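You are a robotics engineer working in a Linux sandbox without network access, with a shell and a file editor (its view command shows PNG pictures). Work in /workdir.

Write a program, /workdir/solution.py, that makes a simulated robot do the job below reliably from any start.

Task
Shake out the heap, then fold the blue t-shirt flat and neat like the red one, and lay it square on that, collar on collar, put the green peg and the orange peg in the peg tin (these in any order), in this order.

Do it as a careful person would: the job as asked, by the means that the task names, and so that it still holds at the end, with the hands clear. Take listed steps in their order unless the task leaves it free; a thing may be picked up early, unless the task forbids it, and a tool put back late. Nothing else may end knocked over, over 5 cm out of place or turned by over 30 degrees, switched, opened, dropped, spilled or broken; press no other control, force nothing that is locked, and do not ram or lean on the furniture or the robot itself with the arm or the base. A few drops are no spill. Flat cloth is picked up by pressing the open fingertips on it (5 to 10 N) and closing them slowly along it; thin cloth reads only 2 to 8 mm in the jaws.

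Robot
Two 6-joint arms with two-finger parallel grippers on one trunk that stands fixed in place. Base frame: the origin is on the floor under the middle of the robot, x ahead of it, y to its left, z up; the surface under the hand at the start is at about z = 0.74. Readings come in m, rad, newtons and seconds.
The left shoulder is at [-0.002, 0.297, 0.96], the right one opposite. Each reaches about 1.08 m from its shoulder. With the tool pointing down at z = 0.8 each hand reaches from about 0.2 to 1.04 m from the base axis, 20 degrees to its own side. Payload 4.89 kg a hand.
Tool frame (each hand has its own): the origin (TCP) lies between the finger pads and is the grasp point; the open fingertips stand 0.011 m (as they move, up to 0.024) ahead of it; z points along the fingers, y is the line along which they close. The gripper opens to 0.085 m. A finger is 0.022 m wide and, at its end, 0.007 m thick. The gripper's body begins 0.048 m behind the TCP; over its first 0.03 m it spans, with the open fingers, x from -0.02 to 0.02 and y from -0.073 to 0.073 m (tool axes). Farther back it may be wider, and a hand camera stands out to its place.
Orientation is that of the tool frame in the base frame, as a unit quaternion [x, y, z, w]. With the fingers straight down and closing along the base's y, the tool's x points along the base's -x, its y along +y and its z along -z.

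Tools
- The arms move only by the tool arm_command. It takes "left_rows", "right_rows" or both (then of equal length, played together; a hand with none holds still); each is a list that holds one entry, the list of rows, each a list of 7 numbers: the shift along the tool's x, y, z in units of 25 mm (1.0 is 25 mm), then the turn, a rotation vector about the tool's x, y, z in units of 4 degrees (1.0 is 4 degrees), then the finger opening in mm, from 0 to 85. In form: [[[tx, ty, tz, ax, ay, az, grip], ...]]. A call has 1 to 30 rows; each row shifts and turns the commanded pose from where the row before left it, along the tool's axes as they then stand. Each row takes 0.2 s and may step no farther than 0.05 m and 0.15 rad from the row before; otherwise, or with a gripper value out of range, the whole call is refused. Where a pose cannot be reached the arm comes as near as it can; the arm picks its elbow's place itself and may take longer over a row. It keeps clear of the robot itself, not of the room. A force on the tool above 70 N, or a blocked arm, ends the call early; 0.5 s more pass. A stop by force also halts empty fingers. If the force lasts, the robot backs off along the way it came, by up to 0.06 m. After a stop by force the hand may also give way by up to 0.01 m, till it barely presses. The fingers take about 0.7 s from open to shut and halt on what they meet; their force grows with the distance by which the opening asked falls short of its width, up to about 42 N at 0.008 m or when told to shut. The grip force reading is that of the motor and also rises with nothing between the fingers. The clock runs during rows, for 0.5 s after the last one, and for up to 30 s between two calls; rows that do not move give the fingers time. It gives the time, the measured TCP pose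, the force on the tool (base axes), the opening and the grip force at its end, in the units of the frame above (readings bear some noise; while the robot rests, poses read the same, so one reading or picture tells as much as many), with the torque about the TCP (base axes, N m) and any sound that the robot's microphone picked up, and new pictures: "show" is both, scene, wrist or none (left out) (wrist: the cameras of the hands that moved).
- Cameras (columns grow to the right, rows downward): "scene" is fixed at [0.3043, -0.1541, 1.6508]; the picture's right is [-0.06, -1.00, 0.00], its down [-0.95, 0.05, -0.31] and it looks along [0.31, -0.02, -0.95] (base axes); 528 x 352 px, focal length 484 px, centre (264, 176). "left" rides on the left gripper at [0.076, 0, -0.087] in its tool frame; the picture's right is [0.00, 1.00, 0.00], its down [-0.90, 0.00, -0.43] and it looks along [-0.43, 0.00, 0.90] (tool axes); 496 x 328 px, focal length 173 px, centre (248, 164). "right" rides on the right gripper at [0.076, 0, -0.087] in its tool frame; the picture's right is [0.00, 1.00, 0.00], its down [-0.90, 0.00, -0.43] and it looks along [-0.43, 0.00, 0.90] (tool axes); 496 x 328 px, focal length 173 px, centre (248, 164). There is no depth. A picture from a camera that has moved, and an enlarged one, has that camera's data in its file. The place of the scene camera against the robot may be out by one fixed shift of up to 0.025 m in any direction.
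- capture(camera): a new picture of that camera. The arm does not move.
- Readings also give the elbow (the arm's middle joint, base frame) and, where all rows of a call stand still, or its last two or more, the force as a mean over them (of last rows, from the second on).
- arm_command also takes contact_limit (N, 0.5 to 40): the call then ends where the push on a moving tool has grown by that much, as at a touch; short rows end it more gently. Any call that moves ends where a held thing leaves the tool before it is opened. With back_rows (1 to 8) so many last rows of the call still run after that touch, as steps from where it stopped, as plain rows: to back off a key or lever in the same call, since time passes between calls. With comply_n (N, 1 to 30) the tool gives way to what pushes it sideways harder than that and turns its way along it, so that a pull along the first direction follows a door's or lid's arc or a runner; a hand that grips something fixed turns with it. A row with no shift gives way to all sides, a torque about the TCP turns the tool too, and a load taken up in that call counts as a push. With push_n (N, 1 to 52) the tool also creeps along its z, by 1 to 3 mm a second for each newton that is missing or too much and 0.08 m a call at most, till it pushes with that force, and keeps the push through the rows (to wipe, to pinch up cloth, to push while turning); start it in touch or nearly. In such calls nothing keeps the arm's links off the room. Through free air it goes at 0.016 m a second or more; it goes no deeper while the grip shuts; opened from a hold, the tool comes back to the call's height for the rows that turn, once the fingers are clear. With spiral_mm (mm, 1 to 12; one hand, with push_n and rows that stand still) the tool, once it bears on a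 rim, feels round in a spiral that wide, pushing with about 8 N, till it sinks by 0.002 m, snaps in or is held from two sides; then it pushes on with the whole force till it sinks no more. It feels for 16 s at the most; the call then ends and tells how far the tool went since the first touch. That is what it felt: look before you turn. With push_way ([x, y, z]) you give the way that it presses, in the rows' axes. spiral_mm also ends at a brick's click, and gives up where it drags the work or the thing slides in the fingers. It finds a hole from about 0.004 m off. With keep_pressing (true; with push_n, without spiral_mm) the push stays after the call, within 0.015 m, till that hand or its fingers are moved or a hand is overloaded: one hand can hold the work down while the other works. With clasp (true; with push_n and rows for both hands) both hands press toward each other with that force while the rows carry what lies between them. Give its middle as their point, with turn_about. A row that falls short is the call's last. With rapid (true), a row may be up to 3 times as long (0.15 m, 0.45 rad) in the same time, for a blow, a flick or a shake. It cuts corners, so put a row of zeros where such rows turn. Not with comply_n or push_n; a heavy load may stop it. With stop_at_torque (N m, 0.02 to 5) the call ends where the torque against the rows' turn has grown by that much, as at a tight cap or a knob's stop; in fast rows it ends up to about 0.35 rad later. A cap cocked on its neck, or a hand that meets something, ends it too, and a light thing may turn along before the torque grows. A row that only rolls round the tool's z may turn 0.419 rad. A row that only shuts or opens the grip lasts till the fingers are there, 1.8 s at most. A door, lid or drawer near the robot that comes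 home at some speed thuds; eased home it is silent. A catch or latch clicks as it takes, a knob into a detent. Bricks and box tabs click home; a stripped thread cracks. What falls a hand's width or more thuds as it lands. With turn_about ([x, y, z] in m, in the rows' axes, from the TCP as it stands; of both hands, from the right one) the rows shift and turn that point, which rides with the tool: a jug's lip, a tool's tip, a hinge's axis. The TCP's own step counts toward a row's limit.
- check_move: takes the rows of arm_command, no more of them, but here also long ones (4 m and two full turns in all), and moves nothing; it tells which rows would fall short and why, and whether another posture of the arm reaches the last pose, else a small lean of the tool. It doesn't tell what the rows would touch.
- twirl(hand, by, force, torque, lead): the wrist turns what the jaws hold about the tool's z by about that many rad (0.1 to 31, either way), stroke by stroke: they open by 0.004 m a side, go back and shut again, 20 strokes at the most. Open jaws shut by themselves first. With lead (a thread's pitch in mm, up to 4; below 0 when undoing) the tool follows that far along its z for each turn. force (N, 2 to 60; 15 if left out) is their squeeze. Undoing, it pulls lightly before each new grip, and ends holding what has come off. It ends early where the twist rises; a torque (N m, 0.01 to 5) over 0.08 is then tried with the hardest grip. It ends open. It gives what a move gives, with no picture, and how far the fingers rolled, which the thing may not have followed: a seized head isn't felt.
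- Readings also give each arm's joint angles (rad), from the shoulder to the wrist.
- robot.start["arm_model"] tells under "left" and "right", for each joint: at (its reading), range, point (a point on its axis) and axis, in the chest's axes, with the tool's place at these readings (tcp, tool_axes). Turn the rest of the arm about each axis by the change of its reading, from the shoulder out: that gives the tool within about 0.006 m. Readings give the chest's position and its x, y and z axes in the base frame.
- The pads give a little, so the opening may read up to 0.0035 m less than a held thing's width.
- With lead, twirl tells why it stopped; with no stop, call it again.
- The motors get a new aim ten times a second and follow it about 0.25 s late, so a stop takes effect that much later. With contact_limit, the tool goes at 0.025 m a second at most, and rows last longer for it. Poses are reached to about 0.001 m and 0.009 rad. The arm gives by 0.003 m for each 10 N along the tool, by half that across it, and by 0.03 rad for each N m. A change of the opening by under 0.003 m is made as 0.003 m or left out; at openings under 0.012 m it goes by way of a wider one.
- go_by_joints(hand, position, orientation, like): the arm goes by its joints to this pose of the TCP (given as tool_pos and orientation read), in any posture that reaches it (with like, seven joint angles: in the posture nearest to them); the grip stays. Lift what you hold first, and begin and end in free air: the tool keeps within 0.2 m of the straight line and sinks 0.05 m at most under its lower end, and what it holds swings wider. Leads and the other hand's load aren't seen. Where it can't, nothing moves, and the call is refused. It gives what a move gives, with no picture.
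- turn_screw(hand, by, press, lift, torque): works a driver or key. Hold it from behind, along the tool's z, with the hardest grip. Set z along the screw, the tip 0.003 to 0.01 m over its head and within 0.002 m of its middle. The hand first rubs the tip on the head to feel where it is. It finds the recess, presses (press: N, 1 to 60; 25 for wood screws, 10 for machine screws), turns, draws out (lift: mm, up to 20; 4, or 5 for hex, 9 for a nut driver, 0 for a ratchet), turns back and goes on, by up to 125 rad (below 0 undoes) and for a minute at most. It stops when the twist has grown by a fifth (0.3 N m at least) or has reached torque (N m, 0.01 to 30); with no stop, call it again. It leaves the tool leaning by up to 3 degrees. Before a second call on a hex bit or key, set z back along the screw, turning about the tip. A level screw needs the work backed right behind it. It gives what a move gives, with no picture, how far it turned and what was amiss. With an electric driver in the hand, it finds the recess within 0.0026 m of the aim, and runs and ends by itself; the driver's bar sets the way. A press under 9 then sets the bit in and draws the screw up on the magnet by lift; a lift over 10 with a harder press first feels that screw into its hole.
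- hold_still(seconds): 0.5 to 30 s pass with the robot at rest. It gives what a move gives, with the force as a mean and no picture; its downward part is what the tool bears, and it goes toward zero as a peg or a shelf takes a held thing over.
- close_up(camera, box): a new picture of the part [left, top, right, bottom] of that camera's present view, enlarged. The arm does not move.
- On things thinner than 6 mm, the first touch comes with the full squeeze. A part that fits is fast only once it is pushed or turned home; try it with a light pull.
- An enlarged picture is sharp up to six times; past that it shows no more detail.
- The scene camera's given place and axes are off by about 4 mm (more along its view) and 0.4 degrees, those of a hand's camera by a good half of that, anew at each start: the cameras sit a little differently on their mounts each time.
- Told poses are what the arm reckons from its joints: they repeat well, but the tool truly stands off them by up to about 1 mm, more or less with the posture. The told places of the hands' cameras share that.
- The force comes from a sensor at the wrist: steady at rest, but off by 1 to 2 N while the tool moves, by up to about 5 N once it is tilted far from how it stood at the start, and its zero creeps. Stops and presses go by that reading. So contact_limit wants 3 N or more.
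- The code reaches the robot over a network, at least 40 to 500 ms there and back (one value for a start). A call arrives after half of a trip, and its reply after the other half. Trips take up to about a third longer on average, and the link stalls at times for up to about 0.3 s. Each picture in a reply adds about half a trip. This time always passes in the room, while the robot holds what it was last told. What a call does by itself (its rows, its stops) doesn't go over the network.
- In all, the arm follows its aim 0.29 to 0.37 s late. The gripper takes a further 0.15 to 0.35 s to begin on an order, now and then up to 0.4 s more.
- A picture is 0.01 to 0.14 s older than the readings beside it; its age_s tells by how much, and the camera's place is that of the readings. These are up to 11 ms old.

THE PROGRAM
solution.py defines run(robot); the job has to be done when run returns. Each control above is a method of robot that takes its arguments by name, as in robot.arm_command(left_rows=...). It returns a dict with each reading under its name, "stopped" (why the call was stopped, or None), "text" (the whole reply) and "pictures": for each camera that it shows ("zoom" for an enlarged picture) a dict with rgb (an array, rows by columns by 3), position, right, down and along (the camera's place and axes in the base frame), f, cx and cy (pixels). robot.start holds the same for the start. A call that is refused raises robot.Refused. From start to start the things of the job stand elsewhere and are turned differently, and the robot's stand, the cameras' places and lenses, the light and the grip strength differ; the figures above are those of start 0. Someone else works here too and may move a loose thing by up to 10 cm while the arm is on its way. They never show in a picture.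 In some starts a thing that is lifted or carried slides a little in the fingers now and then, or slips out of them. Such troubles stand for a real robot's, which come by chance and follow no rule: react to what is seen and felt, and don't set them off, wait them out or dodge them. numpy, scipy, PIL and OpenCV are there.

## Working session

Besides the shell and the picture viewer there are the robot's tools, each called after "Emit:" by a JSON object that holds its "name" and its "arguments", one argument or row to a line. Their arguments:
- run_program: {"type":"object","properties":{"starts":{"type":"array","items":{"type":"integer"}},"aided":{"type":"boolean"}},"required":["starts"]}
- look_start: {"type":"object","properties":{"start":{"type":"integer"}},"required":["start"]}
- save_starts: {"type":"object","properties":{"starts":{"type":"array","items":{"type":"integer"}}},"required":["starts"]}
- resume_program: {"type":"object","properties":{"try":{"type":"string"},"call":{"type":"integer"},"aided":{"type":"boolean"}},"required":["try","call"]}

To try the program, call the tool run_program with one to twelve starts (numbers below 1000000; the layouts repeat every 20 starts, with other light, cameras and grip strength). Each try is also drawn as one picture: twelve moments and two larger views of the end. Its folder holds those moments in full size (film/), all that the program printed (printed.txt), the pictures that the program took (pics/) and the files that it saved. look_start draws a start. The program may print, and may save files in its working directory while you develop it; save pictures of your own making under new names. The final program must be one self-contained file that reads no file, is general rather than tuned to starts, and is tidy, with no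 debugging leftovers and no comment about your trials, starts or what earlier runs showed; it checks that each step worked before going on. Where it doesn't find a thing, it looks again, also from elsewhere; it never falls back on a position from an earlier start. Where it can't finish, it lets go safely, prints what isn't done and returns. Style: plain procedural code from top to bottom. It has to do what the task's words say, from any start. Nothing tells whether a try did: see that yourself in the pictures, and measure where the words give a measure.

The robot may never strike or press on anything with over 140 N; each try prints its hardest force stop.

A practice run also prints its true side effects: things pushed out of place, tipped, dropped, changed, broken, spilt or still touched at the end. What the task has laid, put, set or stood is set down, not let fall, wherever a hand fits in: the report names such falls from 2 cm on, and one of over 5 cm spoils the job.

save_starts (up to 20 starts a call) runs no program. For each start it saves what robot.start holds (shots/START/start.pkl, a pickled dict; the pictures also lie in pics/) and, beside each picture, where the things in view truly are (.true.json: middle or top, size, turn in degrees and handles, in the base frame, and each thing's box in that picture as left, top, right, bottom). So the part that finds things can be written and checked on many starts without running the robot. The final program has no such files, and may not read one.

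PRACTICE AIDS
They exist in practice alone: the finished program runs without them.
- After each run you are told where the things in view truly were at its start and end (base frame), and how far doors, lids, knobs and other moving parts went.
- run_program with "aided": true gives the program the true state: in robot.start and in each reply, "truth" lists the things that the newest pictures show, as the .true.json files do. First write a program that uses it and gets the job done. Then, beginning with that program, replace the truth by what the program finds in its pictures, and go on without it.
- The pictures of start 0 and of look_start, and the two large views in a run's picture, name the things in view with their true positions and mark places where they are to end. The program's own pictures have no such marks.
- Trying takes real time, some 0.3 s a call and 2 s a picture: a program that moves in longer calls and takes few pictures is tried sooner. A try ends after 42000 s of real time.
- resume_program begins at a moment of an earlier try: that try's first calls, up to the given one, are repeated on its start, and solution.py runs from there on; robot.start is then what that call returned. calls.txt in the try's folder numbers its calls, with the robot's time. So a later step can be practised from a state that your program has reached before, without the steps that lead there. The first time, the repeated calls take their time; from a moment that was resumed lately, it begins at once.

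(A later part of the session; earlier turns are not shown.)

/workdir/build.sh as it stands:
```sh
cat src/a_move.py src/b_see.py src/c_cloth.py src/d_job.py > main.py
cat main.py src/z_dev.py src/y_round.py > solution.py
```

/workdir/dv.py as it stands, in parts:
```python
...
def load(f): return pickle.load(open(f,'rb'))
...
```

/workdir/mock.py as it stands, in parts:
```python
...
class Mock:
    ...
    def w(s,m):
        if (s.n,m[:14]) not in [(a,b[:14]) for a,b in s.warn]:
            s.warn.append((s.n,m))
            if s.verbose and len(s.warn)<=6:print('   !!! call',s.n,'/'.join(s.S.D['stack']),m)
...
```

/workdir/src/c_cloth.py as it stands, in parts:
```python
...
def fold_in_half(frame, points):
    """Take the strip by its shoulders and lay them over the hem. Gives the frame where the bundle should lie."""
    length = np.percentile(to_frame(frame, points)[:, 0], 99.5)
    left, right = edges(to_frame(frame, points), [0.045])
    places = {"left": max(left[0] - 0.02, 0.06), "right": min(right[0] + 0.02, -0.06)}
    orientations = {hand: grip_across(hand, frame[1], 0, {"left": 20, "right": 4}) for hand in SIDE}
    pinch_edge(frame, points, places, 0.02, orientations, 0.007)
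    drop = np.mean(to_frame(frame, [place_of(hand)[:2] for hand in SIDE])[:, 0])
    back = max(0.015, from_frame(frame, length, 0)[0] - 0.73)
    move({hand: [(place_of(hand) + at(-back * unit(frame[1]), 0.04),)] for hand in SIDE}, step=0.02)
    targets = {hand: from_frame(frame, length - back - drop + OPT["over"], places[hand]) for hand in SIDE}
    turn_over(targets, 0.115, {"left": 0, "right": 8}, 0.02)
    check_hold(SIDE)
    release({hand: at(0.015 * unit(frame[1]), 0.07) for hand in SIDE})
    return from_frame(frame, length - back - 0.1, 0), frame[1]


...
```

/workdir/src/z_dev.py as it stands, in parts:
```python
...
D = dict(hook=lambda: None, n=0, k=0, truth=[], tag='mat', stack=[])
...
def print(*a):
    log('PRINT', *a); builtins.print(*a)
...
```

```bash
cd /workdir; cat src/d_job.py; cat src/z_dev.py; cat src/y_round.py
```

```text
# ---------------------------------------------------------------- the job

def search(find, name, centre, size, z, height, cell):
    """Look for a thing around a place, and again from higher up and from either side."""
    for shift, widen in ((0, 1), (0, 1.3), (0.1, 1.3), (-0.1, 1.3)):
        found = find(look(np.add(centre, (0, shift)), np.multiply(size, widen), z, min(height * widen, 0.6), cell))
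        if found is not None:
            return found
    raise Failure(f"{name} is not to be seen")


def locate_pile(centre):
    return search(find_pile, "the red t-shirt", centre, (0.36, 0.4), PILE_TOP - 0.007, 0.36, 0.0015)


def locate_bundle(mat, frame):
    points, _ = find_cloth(look(frame[0], (0.38, 0.36), TABLE + 0.018, 0.44, 0.0015), mat)
    return measure_bundle(frame, points)


def is_neat(bundle, pile):
    return (abs(bundle["length"] - pile["length"] - 0.012) < 0.02 and abs(bundle["width"] - pile["width"] - 0.005) < 0.017
            and bundle["excess"] < 0.015 and abs(bundle["askew"]) < 7)


def fold_shirt(mat, pile):
    """Shake the shirt out and fold it to the size of the red one. Gives the frame where the bundle lies."""
    neck = np.array([max(0.3, mat["low"][0] - 0.01), min(mat["middle"][1] + 0.045, pile["right"] - 0.265)])
    width = pile["width"] + OPT["width"]
    frame, points = fold_sides(mat, *spread(mat, neck), width)
    for _ in range(3):
        try:
            return fold_in_half(frame, points)
        except Failure as failure:
            print(f"While folding the t-shirt in half, {failure}.")
            let_go(from_frame(frame, 0.025, 0))
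        points, _ = look_at_cloth(mat)
        if not is_strip(frame, points, width):
            break
        frame = centred(frame, points, np.arange(0.08, 0.37, 0.01))
    raise Failure("it could not be folded in half")


def stack_shirt(mat, frame, pile):
    """Lay the bundle on the red t-shirt, collar on collar, and again if it lies off. True if it lies square."""
    for tries_left in (2, 1, 0):
        pile = locate_pile(pile["frame"][0])
        bundle = locate_bundle(mat, frame)
        length = bundle["length"]
        try:
            carry(bundle["frame"], TABLE, (from_frame(pile["frame"], -length / 2, 0), pile["frame"][1]), PILE_TOP, length)
        except Failure as failure:
            print(f"While carrying the t-shirt, {failure}.")
            let_go(mat["middle"], 1.12)
            if tries_left and is_neat(locate_bundle(mat, frame), pile):
                continue
            raise Failure("it came unfolded")
        collar, square = search(lambda view: find_stacked(view, mat, pile), "the folded t-shirt",
                                pile["frame"][0], (0.36, 0.4), PILE_TOP + 0.012, 0.42, 0.0015)
        if square or not tries_left:
            return square
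        carry((from_frame(collar, 0.006 - length, 0), collar[1]), PILE_TOP, bundle["frame"], TABLE, length)


def do_shirt(mat):
    pile = locate_pile(mat["middle"] + [-0.11, 0.4])
    for tries_left in (2, 1, 0):
        try:
            frame = fold_shirt(mat, pile)
            neat = is_neat(locate_bundle(mat, frame), pile)
            if tries_left and not neat:
                raise Failure("the bundle came out untidy")
            square = stack_shirt(mat, frame, pile)
        except Failure as failure:
            print(f"While working on the t-shirt, {failure}.")
            let_go(mat["middle"], 1.12)
            continue
        if not (neat and square):
            raise Failure("it does not lie neat and square on the red one")
        return
    raise Failure("every try went wrong")


def lift_peg_into(tin, peg, side, shift):
    """Grip the peg, shift from its middle, and set it down along the tin on one side of its middle line."""
    grip = at(peg["middle"] + shift * unit(peg["heading"]), TABLE + 0.008)
    move({"right": [(grip + 0.09 * UP, down(peg["heading"]), 34), (grip + 0.04 * UP,)]})
    if move({"right": [(grip,)]}, contact_limit=5) and place_of("right")[2] > TABLE + 0.011:
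        raise Failure("the fingers met something above the table")
    play({"right": staying("right", [13] * 6)})
    if not 14 < opening_of("right") < 19:
        raise Failure("the fingers missed the peg")
    heading = wrap(tin["heading"], -80, 180)
    spot = from_frame((tin["middle"], heading), shift, side * 0.0085)
    move({"right": [(at(grip, TIN_RIM + 0.02),), (at((spot[0], grip[1]), TIN_RIM + 0.02),),
                    (at(spot, TIN_RIM + 0.02), down(heading, 8, heading + 90 * side))]})
    move({"right": [(at(spot, TABLE + 0.015),)]}, contact_limit=4)
    if place_of("right")[2] > TIN_RIM - 0.002:
        raise Failure("the peg met the rim")
    play({"right": staying("right", [22] * 5)})
    move({"right": [(at(spot, TIN_RIM + 0.05),)]}, step=0.025)


def put_peg(mat, colour, side):
    around, size = mat["middle"] + [0.08, 0.39], (0.26, 0.36)
    for shift in (0, 0, 0.007, -0.007, 0, None):
        tin = search(lambda view: find_tin(view, mat), "the peg tin", around, size, TIN_RIM, 0.28, 0.001)
        peg = search(lambda view: find_peg(view, colour, mat, tin), f"the {colour} peg", around, size, TABLE + 0.012, 0.3, 0.001)
        if peg["in_tin"]:
            return
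        if shift is None:
            raise Failure(f"the {colour} peg would not go into the tin")
        try:
            lift_peg_into(tin, peg, side, shift)
        except Failure as failure:
            print(f"While moving the {colour} peg, {failure}.")
            let_go(peg["middle"], TIN_RIM + 0.02)


def run(robot):
    state.update(robot=robot, reply=robot.start, gap={hand: 85 for hand in SIDE})
    try:
        mat = search(find_mat, "the heap on its mat", (0.52, -0.37), (0.8, 0.92), TABLE, 0.57, 0.003)
    except Failure as failure:
        print(f"Nothing is done: {failure}.")
        return
    for task, step, arguments in (("folding and stacking the blue t-shirt", do_shirt, ()),
                                  ("putting the green peg in the tin", put_peg, ("green", -1)),
                                  ("putting the orange peg in the tin", put_peg, ("orange", 1))):
        try:
            step(mat, *arguments)
            print(f"Done: {task}.")
        except Failure as failure:
            print(f"Not done: {task}, since {failure}.")
            let_go(mat["middle"])


# ================================================================ development harness
import os, pickle, builtins, traceback, sys
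np.set_printoptions(precision=3, suppress=True, linewidth=200)
D = dict(hook=lambda: None, n=0, k=0, truth=[], tag='mat', stack=[])
def ismock(): return type(state['robot'].inner).__name__ == 'Mock'
def log(*a):
    if ismock():
        if os.environ.get('LOUD'): builtins.print(*a)
    else:
        with open('log.txt', 'a') as f: builtins.print(*a, file=f)
def truth(name='blue t-shirt'): return next((o for o in D['truth'] if o['name'] == name and 'centre' in o), None)
def merge(r):
    T = r.get('truth')
    if not T or not r.get('pictures'): return
    if isinstance(T, dict): T = T['things']
    T = [o for o in T if 'centre' in o]
    D['truth'] = T + [o for o in D['truth'] if o['name'] not in [t['name'] for t in T]]
def keep(pic, tag):
    if ismock(): return
    D['k'] += 1
    pickle.dump({**{k: np.array(v) for k, v in pic.items()}, 'truth': D['truth'], 'call': D['n']}, open(f"k{D['k']:02d}_{tag}.pkl", 'wb'))
class Spy:
    def __init__(s, inner): s.inner = inner; s.start = inner.start; s.Refused = inner.Refused; merge(inner.start)
    def __getattr__(s, name):
        def call(**kw):
            r = getattr(s.inner, name)(**kw); D['n'] += 1; merge(r)
            if name == 'arm_command':
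                t = f"{D['n']} {'/'.join(D['stack'][-2:])} t={r['time_s']:.1f} "
                for h in SIDE:
                    if h + '_rows' in kw:
                        p = np.array(r[h + '_tool_pos']) + Rotation.from_quat(r[h + '_orientation']).apply(FINGER * UP)
                        t += f"{h[0]}:{p} F{np.round(r[h + '_ft_force']).astype(int)} o={r[h + '_opening'] * 1000:.1f} "
                log(t, r['stopped'] or '')
            if name == 'close_up' and not D.get('quiet'):
                keep(r['pictures']['zoom'], D['tag']); o = truth()
                if o and not ismock(): log('    seen', D['tag'], 'top', o['top_z'], 'open', o['lies_open'])
                if D['tag'] in OBLIQUE and D.get('looking'): oblique('left', D['looking'], 0.4 if D['tag'] != 'half' else 0.26, 'o' + D['tag'])
                D['tag'] = 'look'
            if name == 'capture' and kw['camera'] == 'scene': keep(r['pictures']['scene'], 'scene')
            return r
        return call
def oblique(h, c, size, tag):
    if ismock(): return
    pic = state['reply']['pictures'][h]
    uv = project(pic, [(c[0] + a * size / 2, c[1] + b * size / 2, z) for a in (-1, 1) for b in (-1, 1) for z in (0.74, 0.83)])
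    lo, hi = uv.min(0), uv.max(0); w = min(496, max(hi[0] - lo[0], (hi[1] - lo[1]) * 496 / 328)); s = np.array([w, w * 328 / 496])
    lo = np.clip((lo + hi - s) / 2, 0, np.array([496, 328]) - s); D['quiet'] = 1
    keep(state['robot'].close_up(camera=h, box=[int(round(v)) for v in (*lo, *(lo + s))])['pictures']['zoom'], tag); D['quiet'] = 0
OBLIQUE = ()
def short(r):
    import re
    return re.sub(r'(\d\.\d{3})\d+', r'\1', re.sub(r'np\.float\d+|array|np\.', '', str(r)))
def traced(name, tag=None, show=False):
    f = globals()[name]
    def g(*a, **k):
        D['stack'].append(name)
        try: r = f(*a, **k)
        finally: D['stack'].pop()
        if tag: D['tag'] = tag
        if show: log('    ', name, '->', short(r))
        if ismock() and hasattr(state['robot'].inner, 'after'): r = state['robot'].inner.after(name, a, k, r)
        return r
    globals()[name] = g
for _n, _t in dict(shake_out='lay1', hang_by_hem='hem', hang_by_shoulders='top', fold_in='tuck', fold_sleeve='sleeve', fold_hem_corner='corner', fold_in_half='half',
                   carry='end', lift_peg_into='peg', let_go='letgo', locate_pile=None, locate_bundle=None, look=None, pinch=None, release=None,
                   shake=None, turn_over=None, scoop=None).items():
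    traced(_n, _t)
for _n in ('find_mat', 'find_pile', 'find_hem', 'find_back', 'lies_flat', 'measure_bundle', 'sleeve_tip', 'find_stacked', 'find_tin', 'find_peg', 'front_is_up', 'is_neat', 'is_strip'):
    traced(_n, show=True)
_play = play
def play(paths, **k):
    try: r = _play(paths, **k)
    except Failure:
        log('    TEXT', state['reply']['text'][:700].replace('\n', ' | ')); raise
    for h, P in paths.items():
        e = np.linalg.norm(place_of(h) - P[-1][0])
        if e > 0.006 and 'push_n' not in k and 'contact_limit' not in k: log('    SHORT', h, round(e, 3))
    return r
def print(*a):
    log('PRINT', *a); builtins.print(*a)
def slot(name=''):
    for i in range(99):
        try: os.close(os.open(f'/workdir/slots/{name}{i}', os.O_CREAT | os.O_EXCL)); return i
        except FileExistsError: pass
_run = run
def run(robot):
    state['robot'] = robot = Spy(robot)
    setup()
    try: _run(robot)
    except StopIteration: builtins.print('test over')
    except Exception:
        if ismock(): raise
        log(traceback.format_exc()); builtins.print('crashed')


OPT = dict(relay=1, width=0.004, over=0.03, grip=0.062, lift=0.045, cross=0.035, test='', pegs=0)
PILES = [(0.456, -0.006), (0.35, 0.056), (0.413, -0.013), (0.363, 0.067), (0.461, 0.009), (0.406, 0.001), (0.409, 0.037), (0.412, 0.018), (0.42, -0.02), (0.414, -0.053),
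         (0.351, 0.117), (0.358, 0.083), (0.457, 0.037), (0.355, -0.054), (0.414, -0.01), (0.359, -0.035), (0.356, -0.001), (0.462, -0.071), (0.455, 0.02), (0.398, -0.041)]
SLOW = dict(lift=0.025, cross=0.018)
VAR = {10: dict(pegs=1), 1: dict(pegs=1, **SLOW), 16: dict(grip=0.071, pegs=1), 13: dict(pegs=1, **SLOW), 9: dict(test='halfslip', grip=0.071), 6: dict(test='carryslip'), 7: dict(test='bundle'),
       3: dict(), 11: dict(grip=0.071), 19: dict(**SLOW), 17: dict(), 0: dict(grip=0.071, **SLOW)}
def setup():
    global front_shows, carry, fold_sides, is_neat, turn_over, put_peg, look_at_cloth
    o = truth(); sg = int(np.sign(o['own_corners'][2][1] - o['centre'][1]))
    k = int(np.linalg.norm(np.array(PILES) - truth('folded red t-shirt')['centre'][:2], axis=1).argmin())
    OPT.update(VAR.get(k, {})); log(k, sg, OPT)
    F = dict(globals()); test = OPT['test']
    def first(key):
        D[key] = D.get(key, 0) + 1
        return D[key] == 1
    def front_shows(mat, middle):
        return sg > 0 if ismock() else F['front_shows'](mat, middle)
    def side_view(c, size, tag):
        if ismock(): return
        move({'left': [(np.array([c[0] + 0.05, 0.45, 1.05]), down(0), 36)], 'right': [(np.array([c[0], c[1] - 0.28, 0.95]), down(-90, 40, 90), 85)]})
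        move({'right': [(np.array([c[0], c[1] - 0.28, 0.83]), down(-90, 65, 90))]}, show='wrist'); oblique('right', c, size, tag); log('    ', truth())
        move({'right': [(np.array([c[0], c[1] - 0.28, 0.97]), down(-60, 20, 90))]})
    def drop(hand):
        play({hand: staying(hand, [20] * 5 + [0] * 4)}); raise Failure('TEST')
    def hook():
        if test == 'carryslip' and first('slip'): drop('left')
        if not ismock():
            r = state['robot'].capture(camera='scene'); log('     hanging', truth()); log('     hands', place_of('left'), place_of('right'))
    D['hook'] = hook
    def carry(*a):
        F['carry'](*a)
        if a[3] > 0.76: side_view(from_frame(a[2], 0.11, 0), 0.26, 'oend')
        D['tag'] = 'end'
    def fold_sides(*a):
        if test in ('bundle', 'carryslip', 'halfslip') and not first('sides'): raise StopIteration
        return F['fold_sides'](*a)
    def look_at_cloth(mat):
        if state['reply']['time_s'] > 470: raise StopIteration
        return F['look_at_cloth'](mat)
    def is_neat(*a): return F['is_neat'](*a) and test != 'bundle'
    def turn_over(targets, *a):
        if test == 'halfslip' and len(targets) == 2 and first('slip'):
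            move({h: [(place_of(h) + [0.05, 0, 0.08],)] for h in SIDE}); drop('left')
        F['turn_over'](targets, *a)
    def put_peg(*a):
        if not OPT['pegs']: raise StopIteration
        F['put_peg'](*a)
```

```bash
cd /workdir; cat mock.py; cat mall.sh; cat stash.sh; cat meas.py; cat row.py
```

```text
"""kinematic stand-in for the robot: checks rows, reach, joint limits, rough clearances"""
import os,numpy as np,pickle,json,copy
from scipy.spatial.transform import Rotation as Rot
class Arm:
    def __init__(s,m):
        k=[0,1,3,4,5,6];s.k=k
        s.q0=np.array(m['at'])[k];s.P=np.array(m['point'])[k]+[0,0,0.96];s.A=np.array(m['axis'])[k];s.A/=np.linalg.norm(s.A,axis=1)[:,None]
        s.rng=np.array(m['range'])[k];s.tcp=np.array(m['tcp'])+[0,0,0.96];s.R0=Rot.from_matrix(np.array(m['tool_axes']).T).as_matrix();s.q=s.q0.copy()
    def fk(s,q):
        R=np.eye(3);t=np.zeros(3);Ps=[];As=[]
        for i in range(6):
            Ps.append(R@s.P[i]+t);As.append(R@s.A[i])
            a=s.A[i];th=q[i]-s.q0[i];K=np.array([[0,-a[2],a[1]],[a[2],0,-a[0]],[-a[1],a[0],0]])
            Q=np.eye(3)+np.sin(th)*K+(1-np.cos(th))*K@K
            t=t+R@(s.P[i]-Q@s.P[i]);R=R@Q
        return R@s.tcp+t,R@s.R0,np.array(Ps),np.array(As)
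    def ik(s,p,R,q=None,it=40):
        q=(s.q if q is None else q).copy();R=R.as_matrix()
        for _ in range(it):
            t,Q,Ps,As=s.fk(q)
            e=np.r_[p-t,0.3*Rot.from_matrix(R@Q.T).as_rotvec()]
            if np.linalg.norm(e)<1e-5:break
            J=np.r_[np.cross(As,t-Ps).T,0.3*As.T]
            d=J.T@np.linalg.solve(J@J.T+2e-4*np.eye(6),e);d*=min(1,0.3/max(1e-9,abs(d).max()))
            q=np.clip(q+d,s.rng[:,0],s.rng[:,1])
        return q,np.linalg.norm(e)
def segdist(a,b,c,d):
    t=np.linspace(0,1,12)[:,None];A=a+(b-a)*t;B=c+(d-c)*t
    return np.linalg.norm(A[:,None]-B[None],axis=2).min()
class Mock:
    class Refused(Exception):pass
    def __init__(s,k=0,start=None,verbose=True):
        s.start=start or pickle.load(open(f'/workdir/shots/{k}/start.pkl','rb'))
        s.truth=[o for c in('scene','left','right') for o in json.load(open(f'/workdir/shots/{k}/pics/000_{c}.true.json'))['things'] if 'centre' in o]
        s.start['truth']=s.truth
        s.arm={h:Arm(s.start['arm_model'][h]) for h in('left','right')}
        s.pose={h:(np.array(s.start[h+'_tool_pos']),Rot.from_quat(s.start[h+'_orientation'])) for h in s.arm}
        s.g={h:85. for h in s.arm};s.t=0;s.n=0;s.warn=[];s.verbose=verbose;s.cloth=dict(kind='heap');s.rng=np.random.default_rng(k)
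    def w(s,m):
        if (s.n,m[:14]) not in [(a,b[:14]) for a,b in s.warn]:
            s.warn.append((s.n,m))
            if s.verbose and len(s.warn)<=6:print('   !!! call',s.n,'/'.join(s.S.D['stack']),m)
    def reply(s,cams=()):
        r={'stopped':None,'text':'','time_s':s.t,'truth':s.truth,'pictures':{c:s.picture(c) for c in cams}}
        for h in s.arm:
            r[h+'_tool_pos']=list(s.pose[h][0]);r[h+'_orientation']=list(s.pose[h][1].as_quat());r[h+'_ft_force']=[0,0,0];r[h+'_mean force']=[0,0,0];r[h+'_opening']=(15.3 if s.g[h]==13 else max(s.g[h],4))/1000;r[h+'_gripper_force']=40
            r[h+'_joint angles']=list(np.insert(s.arm[h].q,2,0));r[h+'_moment']=[0,0,0]
        return r
    def picture(s,c):
        p=dict(s.start['pictures'][c])
        if c!='scene':
            t,Q=s.pose[c];p.update(position=t+Q.apply([0.076,0,-0.087]),right=Q.apply([0,1,0]),down=Q.apply([-0.9,0,-0.43]),along=Q.apply([-0.43,0,0.9]))
        return p
    def T(s,n): return next(o for o in s.truth if o['name']==n)
    def shirt(s):
        S=s.S;f=s.cloth
        if f['kind']=='heap':
            m=np.round((np.array(s.T('peg tin')['centre'][:2])-[0.655,0.035])/0.05)*0.05+[0.585,-0.425];return [m+np.array([[-0.08,0.085],[-0.05,0.11],[0.07,0.05],[0.068,-0.085],[0.04,-0.105],[-0.08,-0.04]])],[]
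        F=f['frame'];P=lambda L:np.array([S.from_frame(F,a,b) for a,b in L])
        if f['kind']=='lay':
            return [P([(0.43,0.152),(0.43,-0.152),(0.25,-0.155),(0.17,-0.21),(0.14,-0.19),(0.16,0),(0.14,0.19),(0.17,0.21),(0.25,0.155)])],[P([(0.14,0.05),(0.26,0.05),(0.26,-0.05),(0.14,-0.05)])]*f['up']
        if f['kind']=='half':return [P([(0,0.088),(0.23,0.088),(0.23,-0.088),(0,-0.088)])],[]
        L=[]
        for side in(1,-1):
            w=0.088 if (side,'s') in f else 0.152;h=0.088 if (side,'h') in f else 0.152
            K=[(0,0.04*side),(0.02,w*side)]+([] if (side,'s') in f else [(0.107,f.get((side,'tip'),0.19)*side),(0.17,0.152*side)])+[(0.43,h*side)]
            L+=K[::side]
        return [P(L)],[]
    def render(s,V):
        import cv2
        S=s.S;xy=V['xy'];im=np.zeros(xy.shape[:2]+(3,),np.uint8);im[:]=(150,150,150)
        def poly(P,c):cv2.fillPoly(im,[np.round((xy[0,0]-P)/V['cell']*16)[:,::-1].astype(np.int32)],c,shift=4)
        def box(c,h,l,w,col):poly(np.array([S.from_frame((np.array(c[:2]),h),a*l/2,b*w/2) for a,b in((1,1),(1,-1),(-1,-1),(-1,1))]),col)
        tin=s.T('peg tin');o=np.round((np.array(tin['centre'][:2])-[0.655,0.035])/0.05)*0.05
        box(o+[0.585,-0.425],0,0.5,0.56,(190,140,90))
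        r=s.T('folded red t-shirt');box(r['centre'],r['yaw']+90,0.216,0.172,(190,50,55))
        box(tin['centre'],tin['yaw'],0.1,0.06,(200,180,40))
        for n,c in(('green peg',(40,150,60)),('orange peg',(230,110,50))):
            q=s.T(n);box(q['centre'],q['yaw'],0.072,0.016,c)
        B,W=s.shirt()
        for P in B:poly(P,(60,90,190))
        for P in W:poly(P,(220,220,215))
        rgb=im.astype(np.float32);red,green,blue=np.log(rgb+4).transpose(2,0,1)
        V.update(rgb=rgb,warm=red-blue,red=red-green,yellow=green-blue);return V
    def after(s,name,a,k,r):
        S=s.S;c=s.cloth;mid=(S.place_of('left')+S.place_of('right'))[:2]/2
        o=s.T('blue t-shirt');sg=int(np.sign(o['own_corners'][2][1]-o['centre'][1]))
        if name=='shake_out':s.cloth=dict(kind='lay',up=int(sg>0 and not S.OPT['relay']),frame=(mid-0.175*S.unit(r),r+s.rng.uniform(-5,5)))
        if name=='hang_by_hem':
            if r==90:s.cloth=dict(kind='lay',up=0,frame=(mid-0.415*S.unit(90),90+s.rng.uniform(-4,4)))
            else:s.cloth=dict(kind='flat',frame=(a[4],s.rng.uniform(-2,2)))
        if name=='hang_by_shoulders':s.cloth={'kind':'flat','frame':(a[2],s.rng.uniform(-2,2)),(1,'tip'):0.23,(-1,'tip'):0.23}
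        if name=='fold_sleeve':c[a[2],'s']=1
        if name=='fold_hem_corner':c[a[2],'h']=1
        if name=='fold_in_half':s.cloth=dict(kind='half',frame=(S.from_frame(r,-0.11,0),r[1]))
        if name=='let_go' and S.OPT['test'] in('bundle','carryslip'):s.cloth=dict(kind='heap')
        if name=='carry':s.cloth=dict(kind='half',frame=a[2])
        if name=='lift_peg_into':s.T('green peg' if a[2]<0 else 'orange peg').update(centre=list(S.place_of('right')),yaw=s.T('peg tin')['yaw'])
        return r
    def links(s,h):
        t,Q,P,A=s.arm[h].fk(s.arm[h].q)
        fl=t-0.142*Q[:,2]
        return [(P[1],P[2],0.06),(P[2],P[3],0.05),(P[3],P[4],0.055),(P[4],P[5],0.055),(P[5],t-0.06*Q[:,2],0.045),(t-0.06*Q[:,2],t+0.01*Q[:,2],0.02),(t+Q@[0.076,0,-0.087],t+Q@[0.076,0,-0.11],0.022),(t+Q@[0,-0.045,-0.06],t+Q@[0,0.045,-0.06],0.022)]
    def check(s):
        L,R=s.links('left'),s.links('right')
        d=min(segdist(a,b,c,e)-r1-r2 for a,b,r1 in L[1:] for c,e,r2 in R[1:])
        d=min(d,min(segdist(a,b,c,e)-r1-r2 for K,J in((L,R),(R,L)) for a,b,r1 in K[1:] for c,e,r2 in J[:1]))
        if d<float(os.environ.get('NEAR',0.027)):s.w(f'arms near each other {d:.3f} {min((round(segdist(a,b,c,e)-r1-r2,3),i,j) for i,(a,b,r1) in enumerate(L) for j,(c,e,r2) in enumerate(R))[1:]} l{s.pose["left"][0].round(3)} r{s.pose["right"][0].round(3)}')
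        for h in s.arm:
            t,Q,P,A=s.arm[h].fk(s.arm[h].q);w=t-0.265*Q[:,2]
            if np.linalg.norm(w[:2]-P[0][:2])<0.275 and t[2]<1.0:s.w(f'{h} meets own base {t.round(3)}')
        tin=np.array(next(o for o in s.truth if o['name']=='peg tin' and 'centre' in o)['centre']);o=np.round((tin[:2]-[0.655,0.035])/0.05)*0.05
        for h,K in(('left',L),('right',R)):
            for j,(a,b,r) in enumerate(K):
                for p in a+(b-a)*np.linspace(0,1,8)[:,None]:
                    x,y=p[:2]-o;z=p[2]-r
                    if j!=5 and x>0.3 and z<0.742:s.w(f'{h} link{j} table {z:.3f}')
                    if y+r>0.14 and x>0.3 and z<0.845:s.w(f'{h} link{j} side table {p}')
                    if -0.66-r<y<-0.22+r and z<1.01 and x+r>0.847+max(0,p[2]-r-0.74)*0.72:s.w(f'{h} link{j} leaflet {p}')
                    if y-r<-0.77 and x>0.5-r and z<0.88:s.w(f'{h} link{j} tray {p}')
                    if x+r>0.72 and -0.19-r<y<0.12+r and z<0.8 and j not in(4,5):s.w(f'{h} link{j} basket {p}')
    def arm_command(s,left_rows=None,right_rows=None,show='none',rapid=False,**kw):
        s.n+=1
        rows={h:r[0] for h,r in(('left',left_rows),('right',right_rows)) if r is not None}
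        json.dumps([rows,kw])
        n={len(r) for r in rows.values()};assert len(n)==1;n=n.pop();assert 1<=n<=30,n
        f=3 if rapid else 1
        for i in range(n):
            for h,R in rows.items():
                r=np.array(R[i]);t=r[:3]*0.025;a=np.radians(r[3:6]*4)
                assert np.linalg.norm(t)<=0.05*f+1e-9,(h,i,t)
                assert np.linalg.norm(a)<=0.15*f+1e-9 or (np.linalg.norm(a[:2])<1e-9 and np.linalg.norm(t)<1e-9 and abs(a[2])<=0.419),(h,i,a)
                assert 0<=r[6]<=85
                p,Q=s.pose[h];p=p+Q.apply(t);Q=Q*Rot.from_rotvec(a);s.pose[h]=(p,Q);s.g[h]=r[6]
                q,e=s.arm[h].ik(p,Q)
                if e>0.02:q=s.arm[h].q
                if e>0.001:s.w(f'{h} short of pose {p.round(3)} by {e:.3f} q={q.round(2)}')
                elif abs(q-s.arm[h].q).max()>0.45*f:s.w(f'{h} fast joint {(q-s.arm[h].q).round(2)} q={q.round(2)}')
                elif abs(np.sin(q[4]))<0.2:s.w(f'{h} wrist singular q={q.round(2)}')
                s.arm[h].q=q
            if i%2==0 or i==n-1:s.check()
        s.t+=0.2*n+0.8
        return s.reply({'both':['scene',*rows],'scene':['scene'],'wrist':list(rows)}.get(show,[]))
    def capture(s,camera): s.n+=1;s.t+=0.3;return s.reply([camera])
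    def close_up(s,camera,box):
        s.n+=1;s.t+=0.3;r=s.reply([camera]);r['pictures']={'zoom':r['pictures'][camera]};return r
    def hold_still(s,seconds): s.n+=1;s.t+=seconds+0.3;return s.reply()
if __name__=='__main__':
    import sys,importlib
    for k in map(int,sys.argv[1:]):
        print('=====',k);import solution;importlib.reload(solution);m=Mock(k);m.S=solution;tv=solution.top_view;solution.top_view=lambda *a:m.render(tv(*a));solution.run(m);print('time',m.t,'calls',m.n)
# mall.sh "layouts" "variants"
for v in $2; do (for k in $1; do echo "-- v$v $(VARIANT=$v python3 mock.py $k 2>&1 | cut -c1-170 | tail -8)"; done) > /tmp/m$v.txt & [ $(jobs -r | wc -l) -ge 2 ] && wait -n; done; wait
for v in $2; do cat /tmp/m$v.txt; done
for d in runs/$1_start*; do n=$(basename $d); mkdir -p data/$n; cp $d/*.pkl $d/log.txt data/$n/ 2>/dev/null; done
"""python3 meas.py round: sizes (mm) of strip, bundle and the stacked shirt"""
import sys
exec(open('/workdir/dv.py').read())
mm=lambda a:np.round(np.array(a)*1000).astype(int)
for d in sorted(glob.glob(f'data/{sys.argv[1]}_start*')):
    fs=sorted(glob.glob(d+'/k*.pkl'));tag=lambda f:f.split('_')[-1][:-4];M=getmat(fs[0])
    for i,f in enumerate(fs):
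        p=load(f);o=T(p)
        if tag(f) in('corner','sleeve','look') and i+1<len(fs) and tag(fs[i+1])=='half':
            P,W=find_cloth(topview(p,M['middle'],(0.54,0.62)),M);b=box_around(P);F=(b['middle'],b['heading']);F=(from_frame(F,to_frame(F,P)[:,0].min(),0),F[1]);F=centred(F,P,np.arange(0.05,0.39,0.01))
            l,r=edges(to_frame(F,P),[0.04,0.1,0.2,0.3,0.4]);print(d[-3:],'strip  w',mm(l-r),'neck',mm(to_frame(F,o['neck'][:2])) if o else '','len',mm(to_frame(F,P)[:,0].max()),'hd',round(F[1]))
        if tag(f)=='half':
            V=topview(p,o['centre'] if o else M['middle'],(0.38,0.36) if o else (0.5,0.5),0.758,0.0015);P,W=find_cloth(V,M);b=measure_bundle((P.mean(0),0),P);F=b['frame']
            l,r=edges(to_frame(F,P),[0.03,0.08,0.13,0.18]);print(d[-3:],'bundle w',mm(l-r),'neck',mm(to_frame(F,o['neck'][:2])) if o else '','len',mm(b['length']),'exc',mm(b['excess']),'askew',round(b['askew']),'top',o and o['top_z'])
        if tag(f)=='end' and o and o['centre'][2]>0.78:
            r=T(p,'folded red t-shirt');F=(np.array(r['centre'][:2]),r['yaw']+90);V=topview(p,r['centre'],(0.33,0.33),0.797,0.001)
            P,W=find_cloth(V,{**M,'low':F[0]-0.15,'high':F[0]+0.15});bl=opened(V,closed(V,V['warm']<M['warm']-0.85,0.012),0.003);P=V['xy'][blobs(bl)[0]]
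            L=to_frame(F,P);l,rr=edges(L,[-0.07,-0.02,0.03,0.07]);C=to_frame(F,np.array(o['corners'])[:,:2])
            print(d[-3:],'END    l',mm(l),'r',mm(rr),'neck',mm(to_frame(F,o['neck'][:2])),'x',mm([C[:,0].min(),C[:,0].max()]),'y',mm([C[:,1].min(),C[:,1].max()]),'top',o['top_z'],'lowest corner',min(c[2] for c in o['own_corners']+o['corners']))
"""python3 row.py res sx sy round tags starts... : one row per start with the given tags"""
import sys
exec(open('/workdir/dv.py').read())
res,sx,sy=map(float,sys.argv[1:4]);rows=[]
for s in sys.argv[6:]:
    ims=[]
    for f in sorted(glob.glob(f'data/{sys.argv[4]}_start{s}/k*.pkl')):
        if f.split('_')[-1][:-4] not in sys.argv[5].split(',') or len(ims)>=int(__import__('os').environ.get('N',99)):continue
        p=load(f);o=T(p);c=o['centre'] if o else None
        if o is None:
            M=getmat(f);c=box_around(find_cloth(topview(p,M['middle'],(0.54,0.62)),M)[0])['middle']
        V=topview(p,c,(sx,sy),0.755 if 'half' in f else 0.746,res)
        ims.append(draw(V,[],o['own_corners']+[o['neck']] if o else [],f.split('start')[-1][:-4],0.6,0.05))
    rows.append(ims)
n=max(map(len,rows));sheet([i for r in rows for i in r+[r[0]*0]*(n-len(r))],n)
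```

```bash
cd /workdir; sh build.sh; bash mall.sh "10 1 16 13 9 6 7 3 11 19 17 0" "0" | grep -v ^Done
```

```text
-- v0 ===== 10
time 223.60000000000034 calls 105
-- v0 ===== 1
   !!! call 59 fold_in_half/turn_over right link7 leaflet [ 0.777 -0.379  0.83 ]
   !!! call 60 fold_in_half/release right link7 leaflet [ 0.777 -0.379  0.83 ]
time 227.8000000000003 calls 105
-- v0 ===== 16
   !!! call 59 fold_in_half/turn_over right link7 leaflet [ 0.776 -0.449  0.829]
   !!! call 60 fold_in_half/release right link7 leaflet [ 0.776 -0.449  0.829]
time 225.20000000000024 calls 105
-- v0 ===== 13
time 229.2000000000003 calls 105
-- v0 ===== 9
While folding the t-shirt in half, TEST.
test over
time 203.50000000000014 calls 85
-- v0 ===== 6
While carrying the t-shirt, TEST.
While working on the t-shirt, the cloth is not where it should lie.
test over
time 260.40000000000026 calls 104
-- v0 ===== 7
While working on the t-shirt, the bundle came out untidy.
test over
time 225.70000000000022 calls 90
-- v0 ===== 3
   !!! call 67 fold_in_half/turn_over right link7 leaflet [ 0.777 -0.354  0.831]
   !!! call 68 fold_in_half/release right link7 leaflet [ 0.777 -0.354  0.831]
test over
time 203.50000000000017 calls 83
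-- v0 ===== 11
   !!! call 67 fold_in_half/turn_over right link7 leaflet [ 0.775 -0.367  0.831]
   !!! call 68 fold_in_half/release right link7 leaflet [ 0.775 -0.367  0.831]
test over
time 204.70000000000013 calls 83
-- v0 ===== 19
test over
time 208.90000000000015 calls 83
-- v0 ===== 17
test over
time 205.5000000000001 calls 83
-- v0 ===== 0
   !!! call 79 carry left link4 side table [0.359 0.095 0.884]
   !!! call 80 carry left link4 side table [0.33  0.099 0.881]
test over
time 209.10000000000014 calls 83
```

View /workdir/start0/pics/000_scene.png

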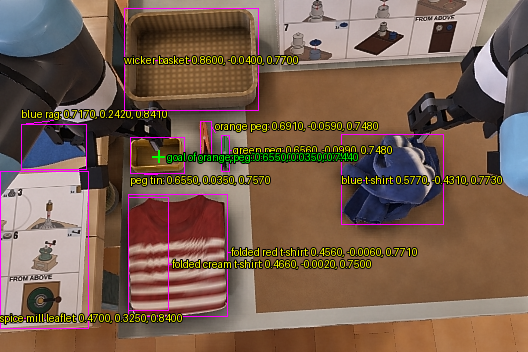

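```bash
cd /workdir; ls runs | tr '\n' ' '; python3 - <<'E'
import json
for o in json.load(open('shots/0/pics/000_scene.true.json'))['things']:
    print({k:v for k,v in o.items() if k in('name','centre','size','yaw','top_z')})
E
```

```text
002_start0 003_start1 003_start10 003_start11 003_start3 006_start10 006_start110 006_start130 006_start150 006_start170 006_start190 006_start210 006_start23 006_start30 006_start50 006_start70 006_start90 007_start0 008_start220 008_start226 008_start229 008_start233 008_start235 008_start237 009_start240 009_start245 009_start246 009_start247 009_start249 009_start252 009_start253 009_start255 009_start256 009_start257 009_start258 009_start259 010_start261 010_start262 010_start263 010_start264 010_start267 010_start270 010_start271 010_start273 010_start274 010_start275 010_start276 010_start277 011_start281 011_start283 011_start286 011_start288 011_start289 011_start290 011_start291 011_start293 011_start295 011_start296 011_start297 011_start299 {'name': 'blue t-shirt', 'centre': [0.577, -0.431, 0.773], 'top_z': 0.85}
{'name': 'green peg', 'centre': [0.656, -0.099, 0.748], 'size': [0.072, 0.016, 0.016], 'yaw': -2.0}
{'name': 'peg tin', 'size': [0.094, 0.054], 'yaw': -90.0}
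{'name': 'orange peg', 'centre': [0.691, -0.059, 0.748], 'size': [0.072, 0.016, 0.016], 'yaw': 5.0}
{'name': 'folded red t-shirt', 'centre': [0.456, -0.006, 0.771], 'size': [0.189, 0.229, 0.021], 'yaw': -89.0}
{'name': 'peg tin', 'centre': [0.655, 0.035, 0.757], 'size': [0.1, 0.06, 0.035], 'yaw': -90.0}
{'name': 'folded cream t-shirt', 'centre': [0.466, -0.002, 0.75], 'size': [0.189, 0.229, 0.021], 'yaw': -91.0}
{'name': 'blue rag', 'centre': [0.717, 0.242, 0.841], 'top_z': 0.843}
{'name': 'spice mill leaflet', 'centre': [0.47, 0.325, 0.84], 'size': [0.37, 0.264, 0.001], 'yaw': -90.0}
{'name': 'wicker basket', 'centre': [0.86, -0.04, 0.77], 'size': [0.26, 0.2, 0.06], 'yaw': -90.0}
{'name': 'bean jug', 'centre': [0.904, 0.228, 0.896], 'size': [0.109, 0.08, 0.111], 'yaw': -70.0}
{'name': 'filter lid', 'centre': [0.62, -0.813, 0.855], 'size': [0.05, 0.05, 0.025], 'yaw': -90.0}
```

```bash
cd /workdir; python3 - <<'E'
s=open('mock.py').read()
s=s.replace("if y+r>0.14 and x>0.3 and z<0.845:s.w(f'{h} link{j} side table {p}')",
"""cl=np.hypot(max(0,0.113-y),max(0,p[2]-0.84))-r
                    if x>0.25 and cl<s.__dict__.get('side',(9,))[0]:s.side=(round(cl,3),h,j,p.round(3),'/'.join(s.S.D['stack']))
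                    if x>0.25 and cl<0.004:s.w(f'{h} link{j} side table {p}')""")
s=s.replace("print('time',m.t,'calls',m.n)","print('time',round(m.t),'calls',m.n,m.side)")
open('mock.py','w').write(s)
E
bash mall.sh "0 2 12 14 4 18 8" "0" | grep -v ^Done; grep -n "22, 22\|22, 10\|splay" src_r5/c_cloth.py src_r6/c_cloth.py | tail -20
```

```text
-- v0 ===== 0
   !!! call 79 carry left link4 side table [0.359 0.095 0.884]
   !!! call 79 carry left link7 side table [0.309 0.094 0.856]
   !!! call 80 carry left link4 side table [0.33  0.099 0.881]
   !!! call 80 carry left link7 side table [0.293 0.094 0.854]
test over
time 209 calls 83 (np.float64(-0.011), 'left', 4, array([0.338, 0.095, 0.868]), 'carry')
-- v0 ===== 2
   !!! call 79 carry left link4 side table [0.293 0.084 0.878]
   !!! call 80 carry left link4 side table [0.293 0.08  0.871]
test over
time 205 calls 83 (np.float64(-0.002), 'left', 4, array([0.297, 0.08 , 0.868]), 'carry')
-- v0 ===== 12
test over
time 182 calls 75 (np.float64(0.022), 'left', 4, array([0.334, 0.105, 0.873]), 'carry')
-- v0 ===== 14
   !!! call 71 carry left link4 side table [0.293 0.086 0.878]
   !!! call 72 carry left link4 side table [0.293 0.082 0.871]
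test over
time 181 calls 75 (np.float64(-0.003), 'left', 4, array([0.297, 0.082, 0.868]), 'carry')
-- v0 ===== 4
test over
time 206 calls 83 (np.float64(0.023), 'left', 4, array([0.344, 0.101, 0.868]), 'carry')
-- v0 ===== 18
test over
time 183 calls 75 (np.float64(0.016), 'left', 4, array([0.337, 0.109, 0.868]), 'carry')
-- v0 ===== 8
test over
time 205 calls 83 (np.float64(0.005), 'left', 4, array([0.303, 0.072, 0.868]), 'carry')
src_r6/c_cloth.py:113:    move_pair([pair((x, y), 0.98, wider, (line + 90) / 2, (yaw - 90) / 2, splay),
src_r6/c_cloth.py:114:               pair((x + 0.05, y), 1.11, max(span, 0.25), 90, -90, splay)])
src_r6/c_cloth.py:115:    taut = move_pair([pair((x + 0.05, y), 1.11, max(span, 0.385), 90, -90, splay)], contact_limit=5)
src_r6/c_cloth.py:119:        move_pair([pair((x - way * 0.2, y), 1.0, span, 90, -90, splay),
src_r6/c_cloth.py:124:        move_pair([pair((x - 0.1, y), 0.95, span, 90, -90, splay), pair((x - 0.16, y), 1.1, span, 90, -90, splay)])
src_r6/c_cloth.py:166:    splay = (15, 5) if abs(places["left"] - places["right"]) > 0.2 else (26, 12)
src_r6/c_cloth.py:167:    orientations = {hand: waypoint[1] for hand, waypoint in pair(neck, TABLE, 0, yaw, yaw, splay).items()}
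src_r6/c_cloth.py:174:        return pair(neck + [along, offset], TABLE + z, span, 90, 90, splay)
src_r6/c_cloth.py:310:def grip_across(hand, heading, tilt, splay):
src_r6/c_cloth.py:311:    """Fingers that close along the heading, lean towards it by tilt and towards the other hand by splay."""
src_r6/c_cloth.py:312:    return lean(tilt, heading) * down(heading + 90, splay[hand], heading - 90 * SIDE[hand])
src_r6/c_cloth.py:316:    """The splay of the hands and the greatest tilt at a fold that keep the left wrist off its base."""
src_r6/c_cloth.py:318:    for tilt, left in ((22, 22), (22, 10), (15, 5), (10, 0), (5, -5), (0, -5), (0, -10)):
src_r6/c_cloth.py:319:        splay = {"left": left, "right": 32 - left}
src_r6/c_cloth.py:320:        if out_of_reach("left", point, grip_across("left", fold[1], tilt, splay))[1] <= 0:
src_r6/c_cloth.py:322:    return splay, tilt
src_r6/c_cloth.py:327:    splay, tilt = room_at(fold)
src_r6/c_cloth.py:331:        orientation = reachable(hand, at(from_frame(fold, -0.012, side * 0.062), floor), grip_across(hand, fold[1], tilt, splay))
src_r6/c_cloth.py:353:        splay, tilt = room_at(fold)
src_r6/c_cloth.py:354:        return {hand: (at(from_frame(fold, along, across), z), grip_across(hand, fold[1], share * tilt, splay))
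```

```bash
cd /workdir; sed -i 's/((22, 22), (22, 10), (15, 5)/((22, 15), (22, 10), (15, 5)/' src/c_cloth.py; sed -i 's/turn_over(targets, 0.115, {"left": 0, "right": 8}, 0.02)/turn_over(targets, 0.115, {"left": 0, "right": 3}, 0.02)/' src/c_cloth.py; sh build.sh; bash mall.sh "0 1 2 3 4 5 6 7 8 9 10 11 12 13 14 15 16 17 18 19" "0" | grep -v "^Done\|test over" | sed 's/np.float64//; s/array//'
```

```text
-- v0 ===== 0
   !!! call 79 carry left link4 side table [0.333 0.088 0.882]
   !!! call 80 carry left link4 side table [0.333 0.085 0.874]
time 209 calls 83 ((-0.003), 'left', 4, ([0.337, 0.085, 0.871]), 'carry')
-- v0 ===== 1
time 228 calls 105 ((0.033), 'right', 4, ([0.551, 0.135, 0.838]), 'lift_peg_into')
-- v0 ===== 2
time 205 calls 83 ((0.008), 'left', 4, ([0.296, 0.07 , 0.871]), 'carry')
-- v0 ===== 3
time 204 calls 83 ((0.042), 'left', 4, ([0.253, 0.135, 0.877]), 'carry')
-- v0 ===== 4
time 206 calls 83 ((0.033), 'left', 4, ([0.343, 0.091, 0.871]), 'carry')
-- v0 ===== 5
time 206 calls 83 ((0.032), 'left', 4, ([0.296, 0.093, 0.871]), 'carry')
-- v0 ===== 6
While carrying the t-shirt, TEST.
While working on the t-shirt, the cloth is not where it should lie.
time 260 calls 104 ((0.134), 'left', 2, ([0.419, 0.117, 1.003]), 'shake_out')
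-- v0 ===== 7
While working on the t-shirt, the bundle came out untidy.
time 226 calls 90 ((0.13), 'left', 2, ([0.363, 0.047, 0.984]), 'hang_by_shoulders/pinch')
-- v0 ===== 8
time 205 calls 83 ((0.015), 'left', 4, ([0.302, 0.062, 0.871]), 'carry')
-- v0 ===== 9
While folding the t-shirt in half, TEST.
time 204 calls 85 ((0.044), 'left', 4, ([0.289, 0.03 , 0.871]), 'carry')
-- v0 ===== 10
time 224 calls 105 ((0.034), 'right', 4, ([0.558, 0.184, 0.838]), 'lift_peg_into')
-- v0 ===== 11
time 205 calls 83 ((0.03), 'left', 4, ([0.254, 0.148, 0.879]), 'carry')
-- v0 ===== 12
time 182 calls 75 ((0.015), 'left', 4, ([0.334, 0.112, 0.871]), 'carry')
-- v0 ===== 13
time 229 calls 105 ((0.035), 'right', 4, ([0.573, 0.033, 0.838]), 'lift_peg_into')
-- v0 ===== 14
time 181 calls 75 ((0.007), 'left', 4, ([0.296, 0.072, 0.871]), 'carry')
-- v0 ===== 15
time 182 calls 75 ((0.088), 'left', 4, ([0.233, 0.034, 0.871]), 'carry')
-- v0 ===== 16
time 225 calls 105 ((0.034), 'right', 4, ([0.558, 0.084, 0.838]), 'lift_peg_into')
-- v0 ===== 17
time 206 calls 83 ((0.006), 'left', 4, ([0.353, 0.023, 0.871]), 'carry')
-- v0 ===== 18
time 183 calls 75 ((0.026), 'left', 4, ([0.336, 0.099, 0.871]), 'carry')
-- v0 ===== 19
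time 209 calls 83 ((0.034), 'left', 4, ([0.28 , 0.041, 0.871]), 'carry')
```

```bash
cd /workdir; sed -i 's/0: dict(grip=0.071, \*\*SLOW)/0: dict(**SLOW)/' src/y_round.py; sh build.sh; bash mall.sh "0" "0" | grep -v "^Done\|test over"; cp -r src src_r7
```

```text
-- v0 ===== 0
   !!! call 79 carry left link4 side table [0.338 0.076 0.871]
time 209 calls 83 (np.float64(0.003), 'left', 4, array([0.338, 0.076, 0.871]), 'carry')
```

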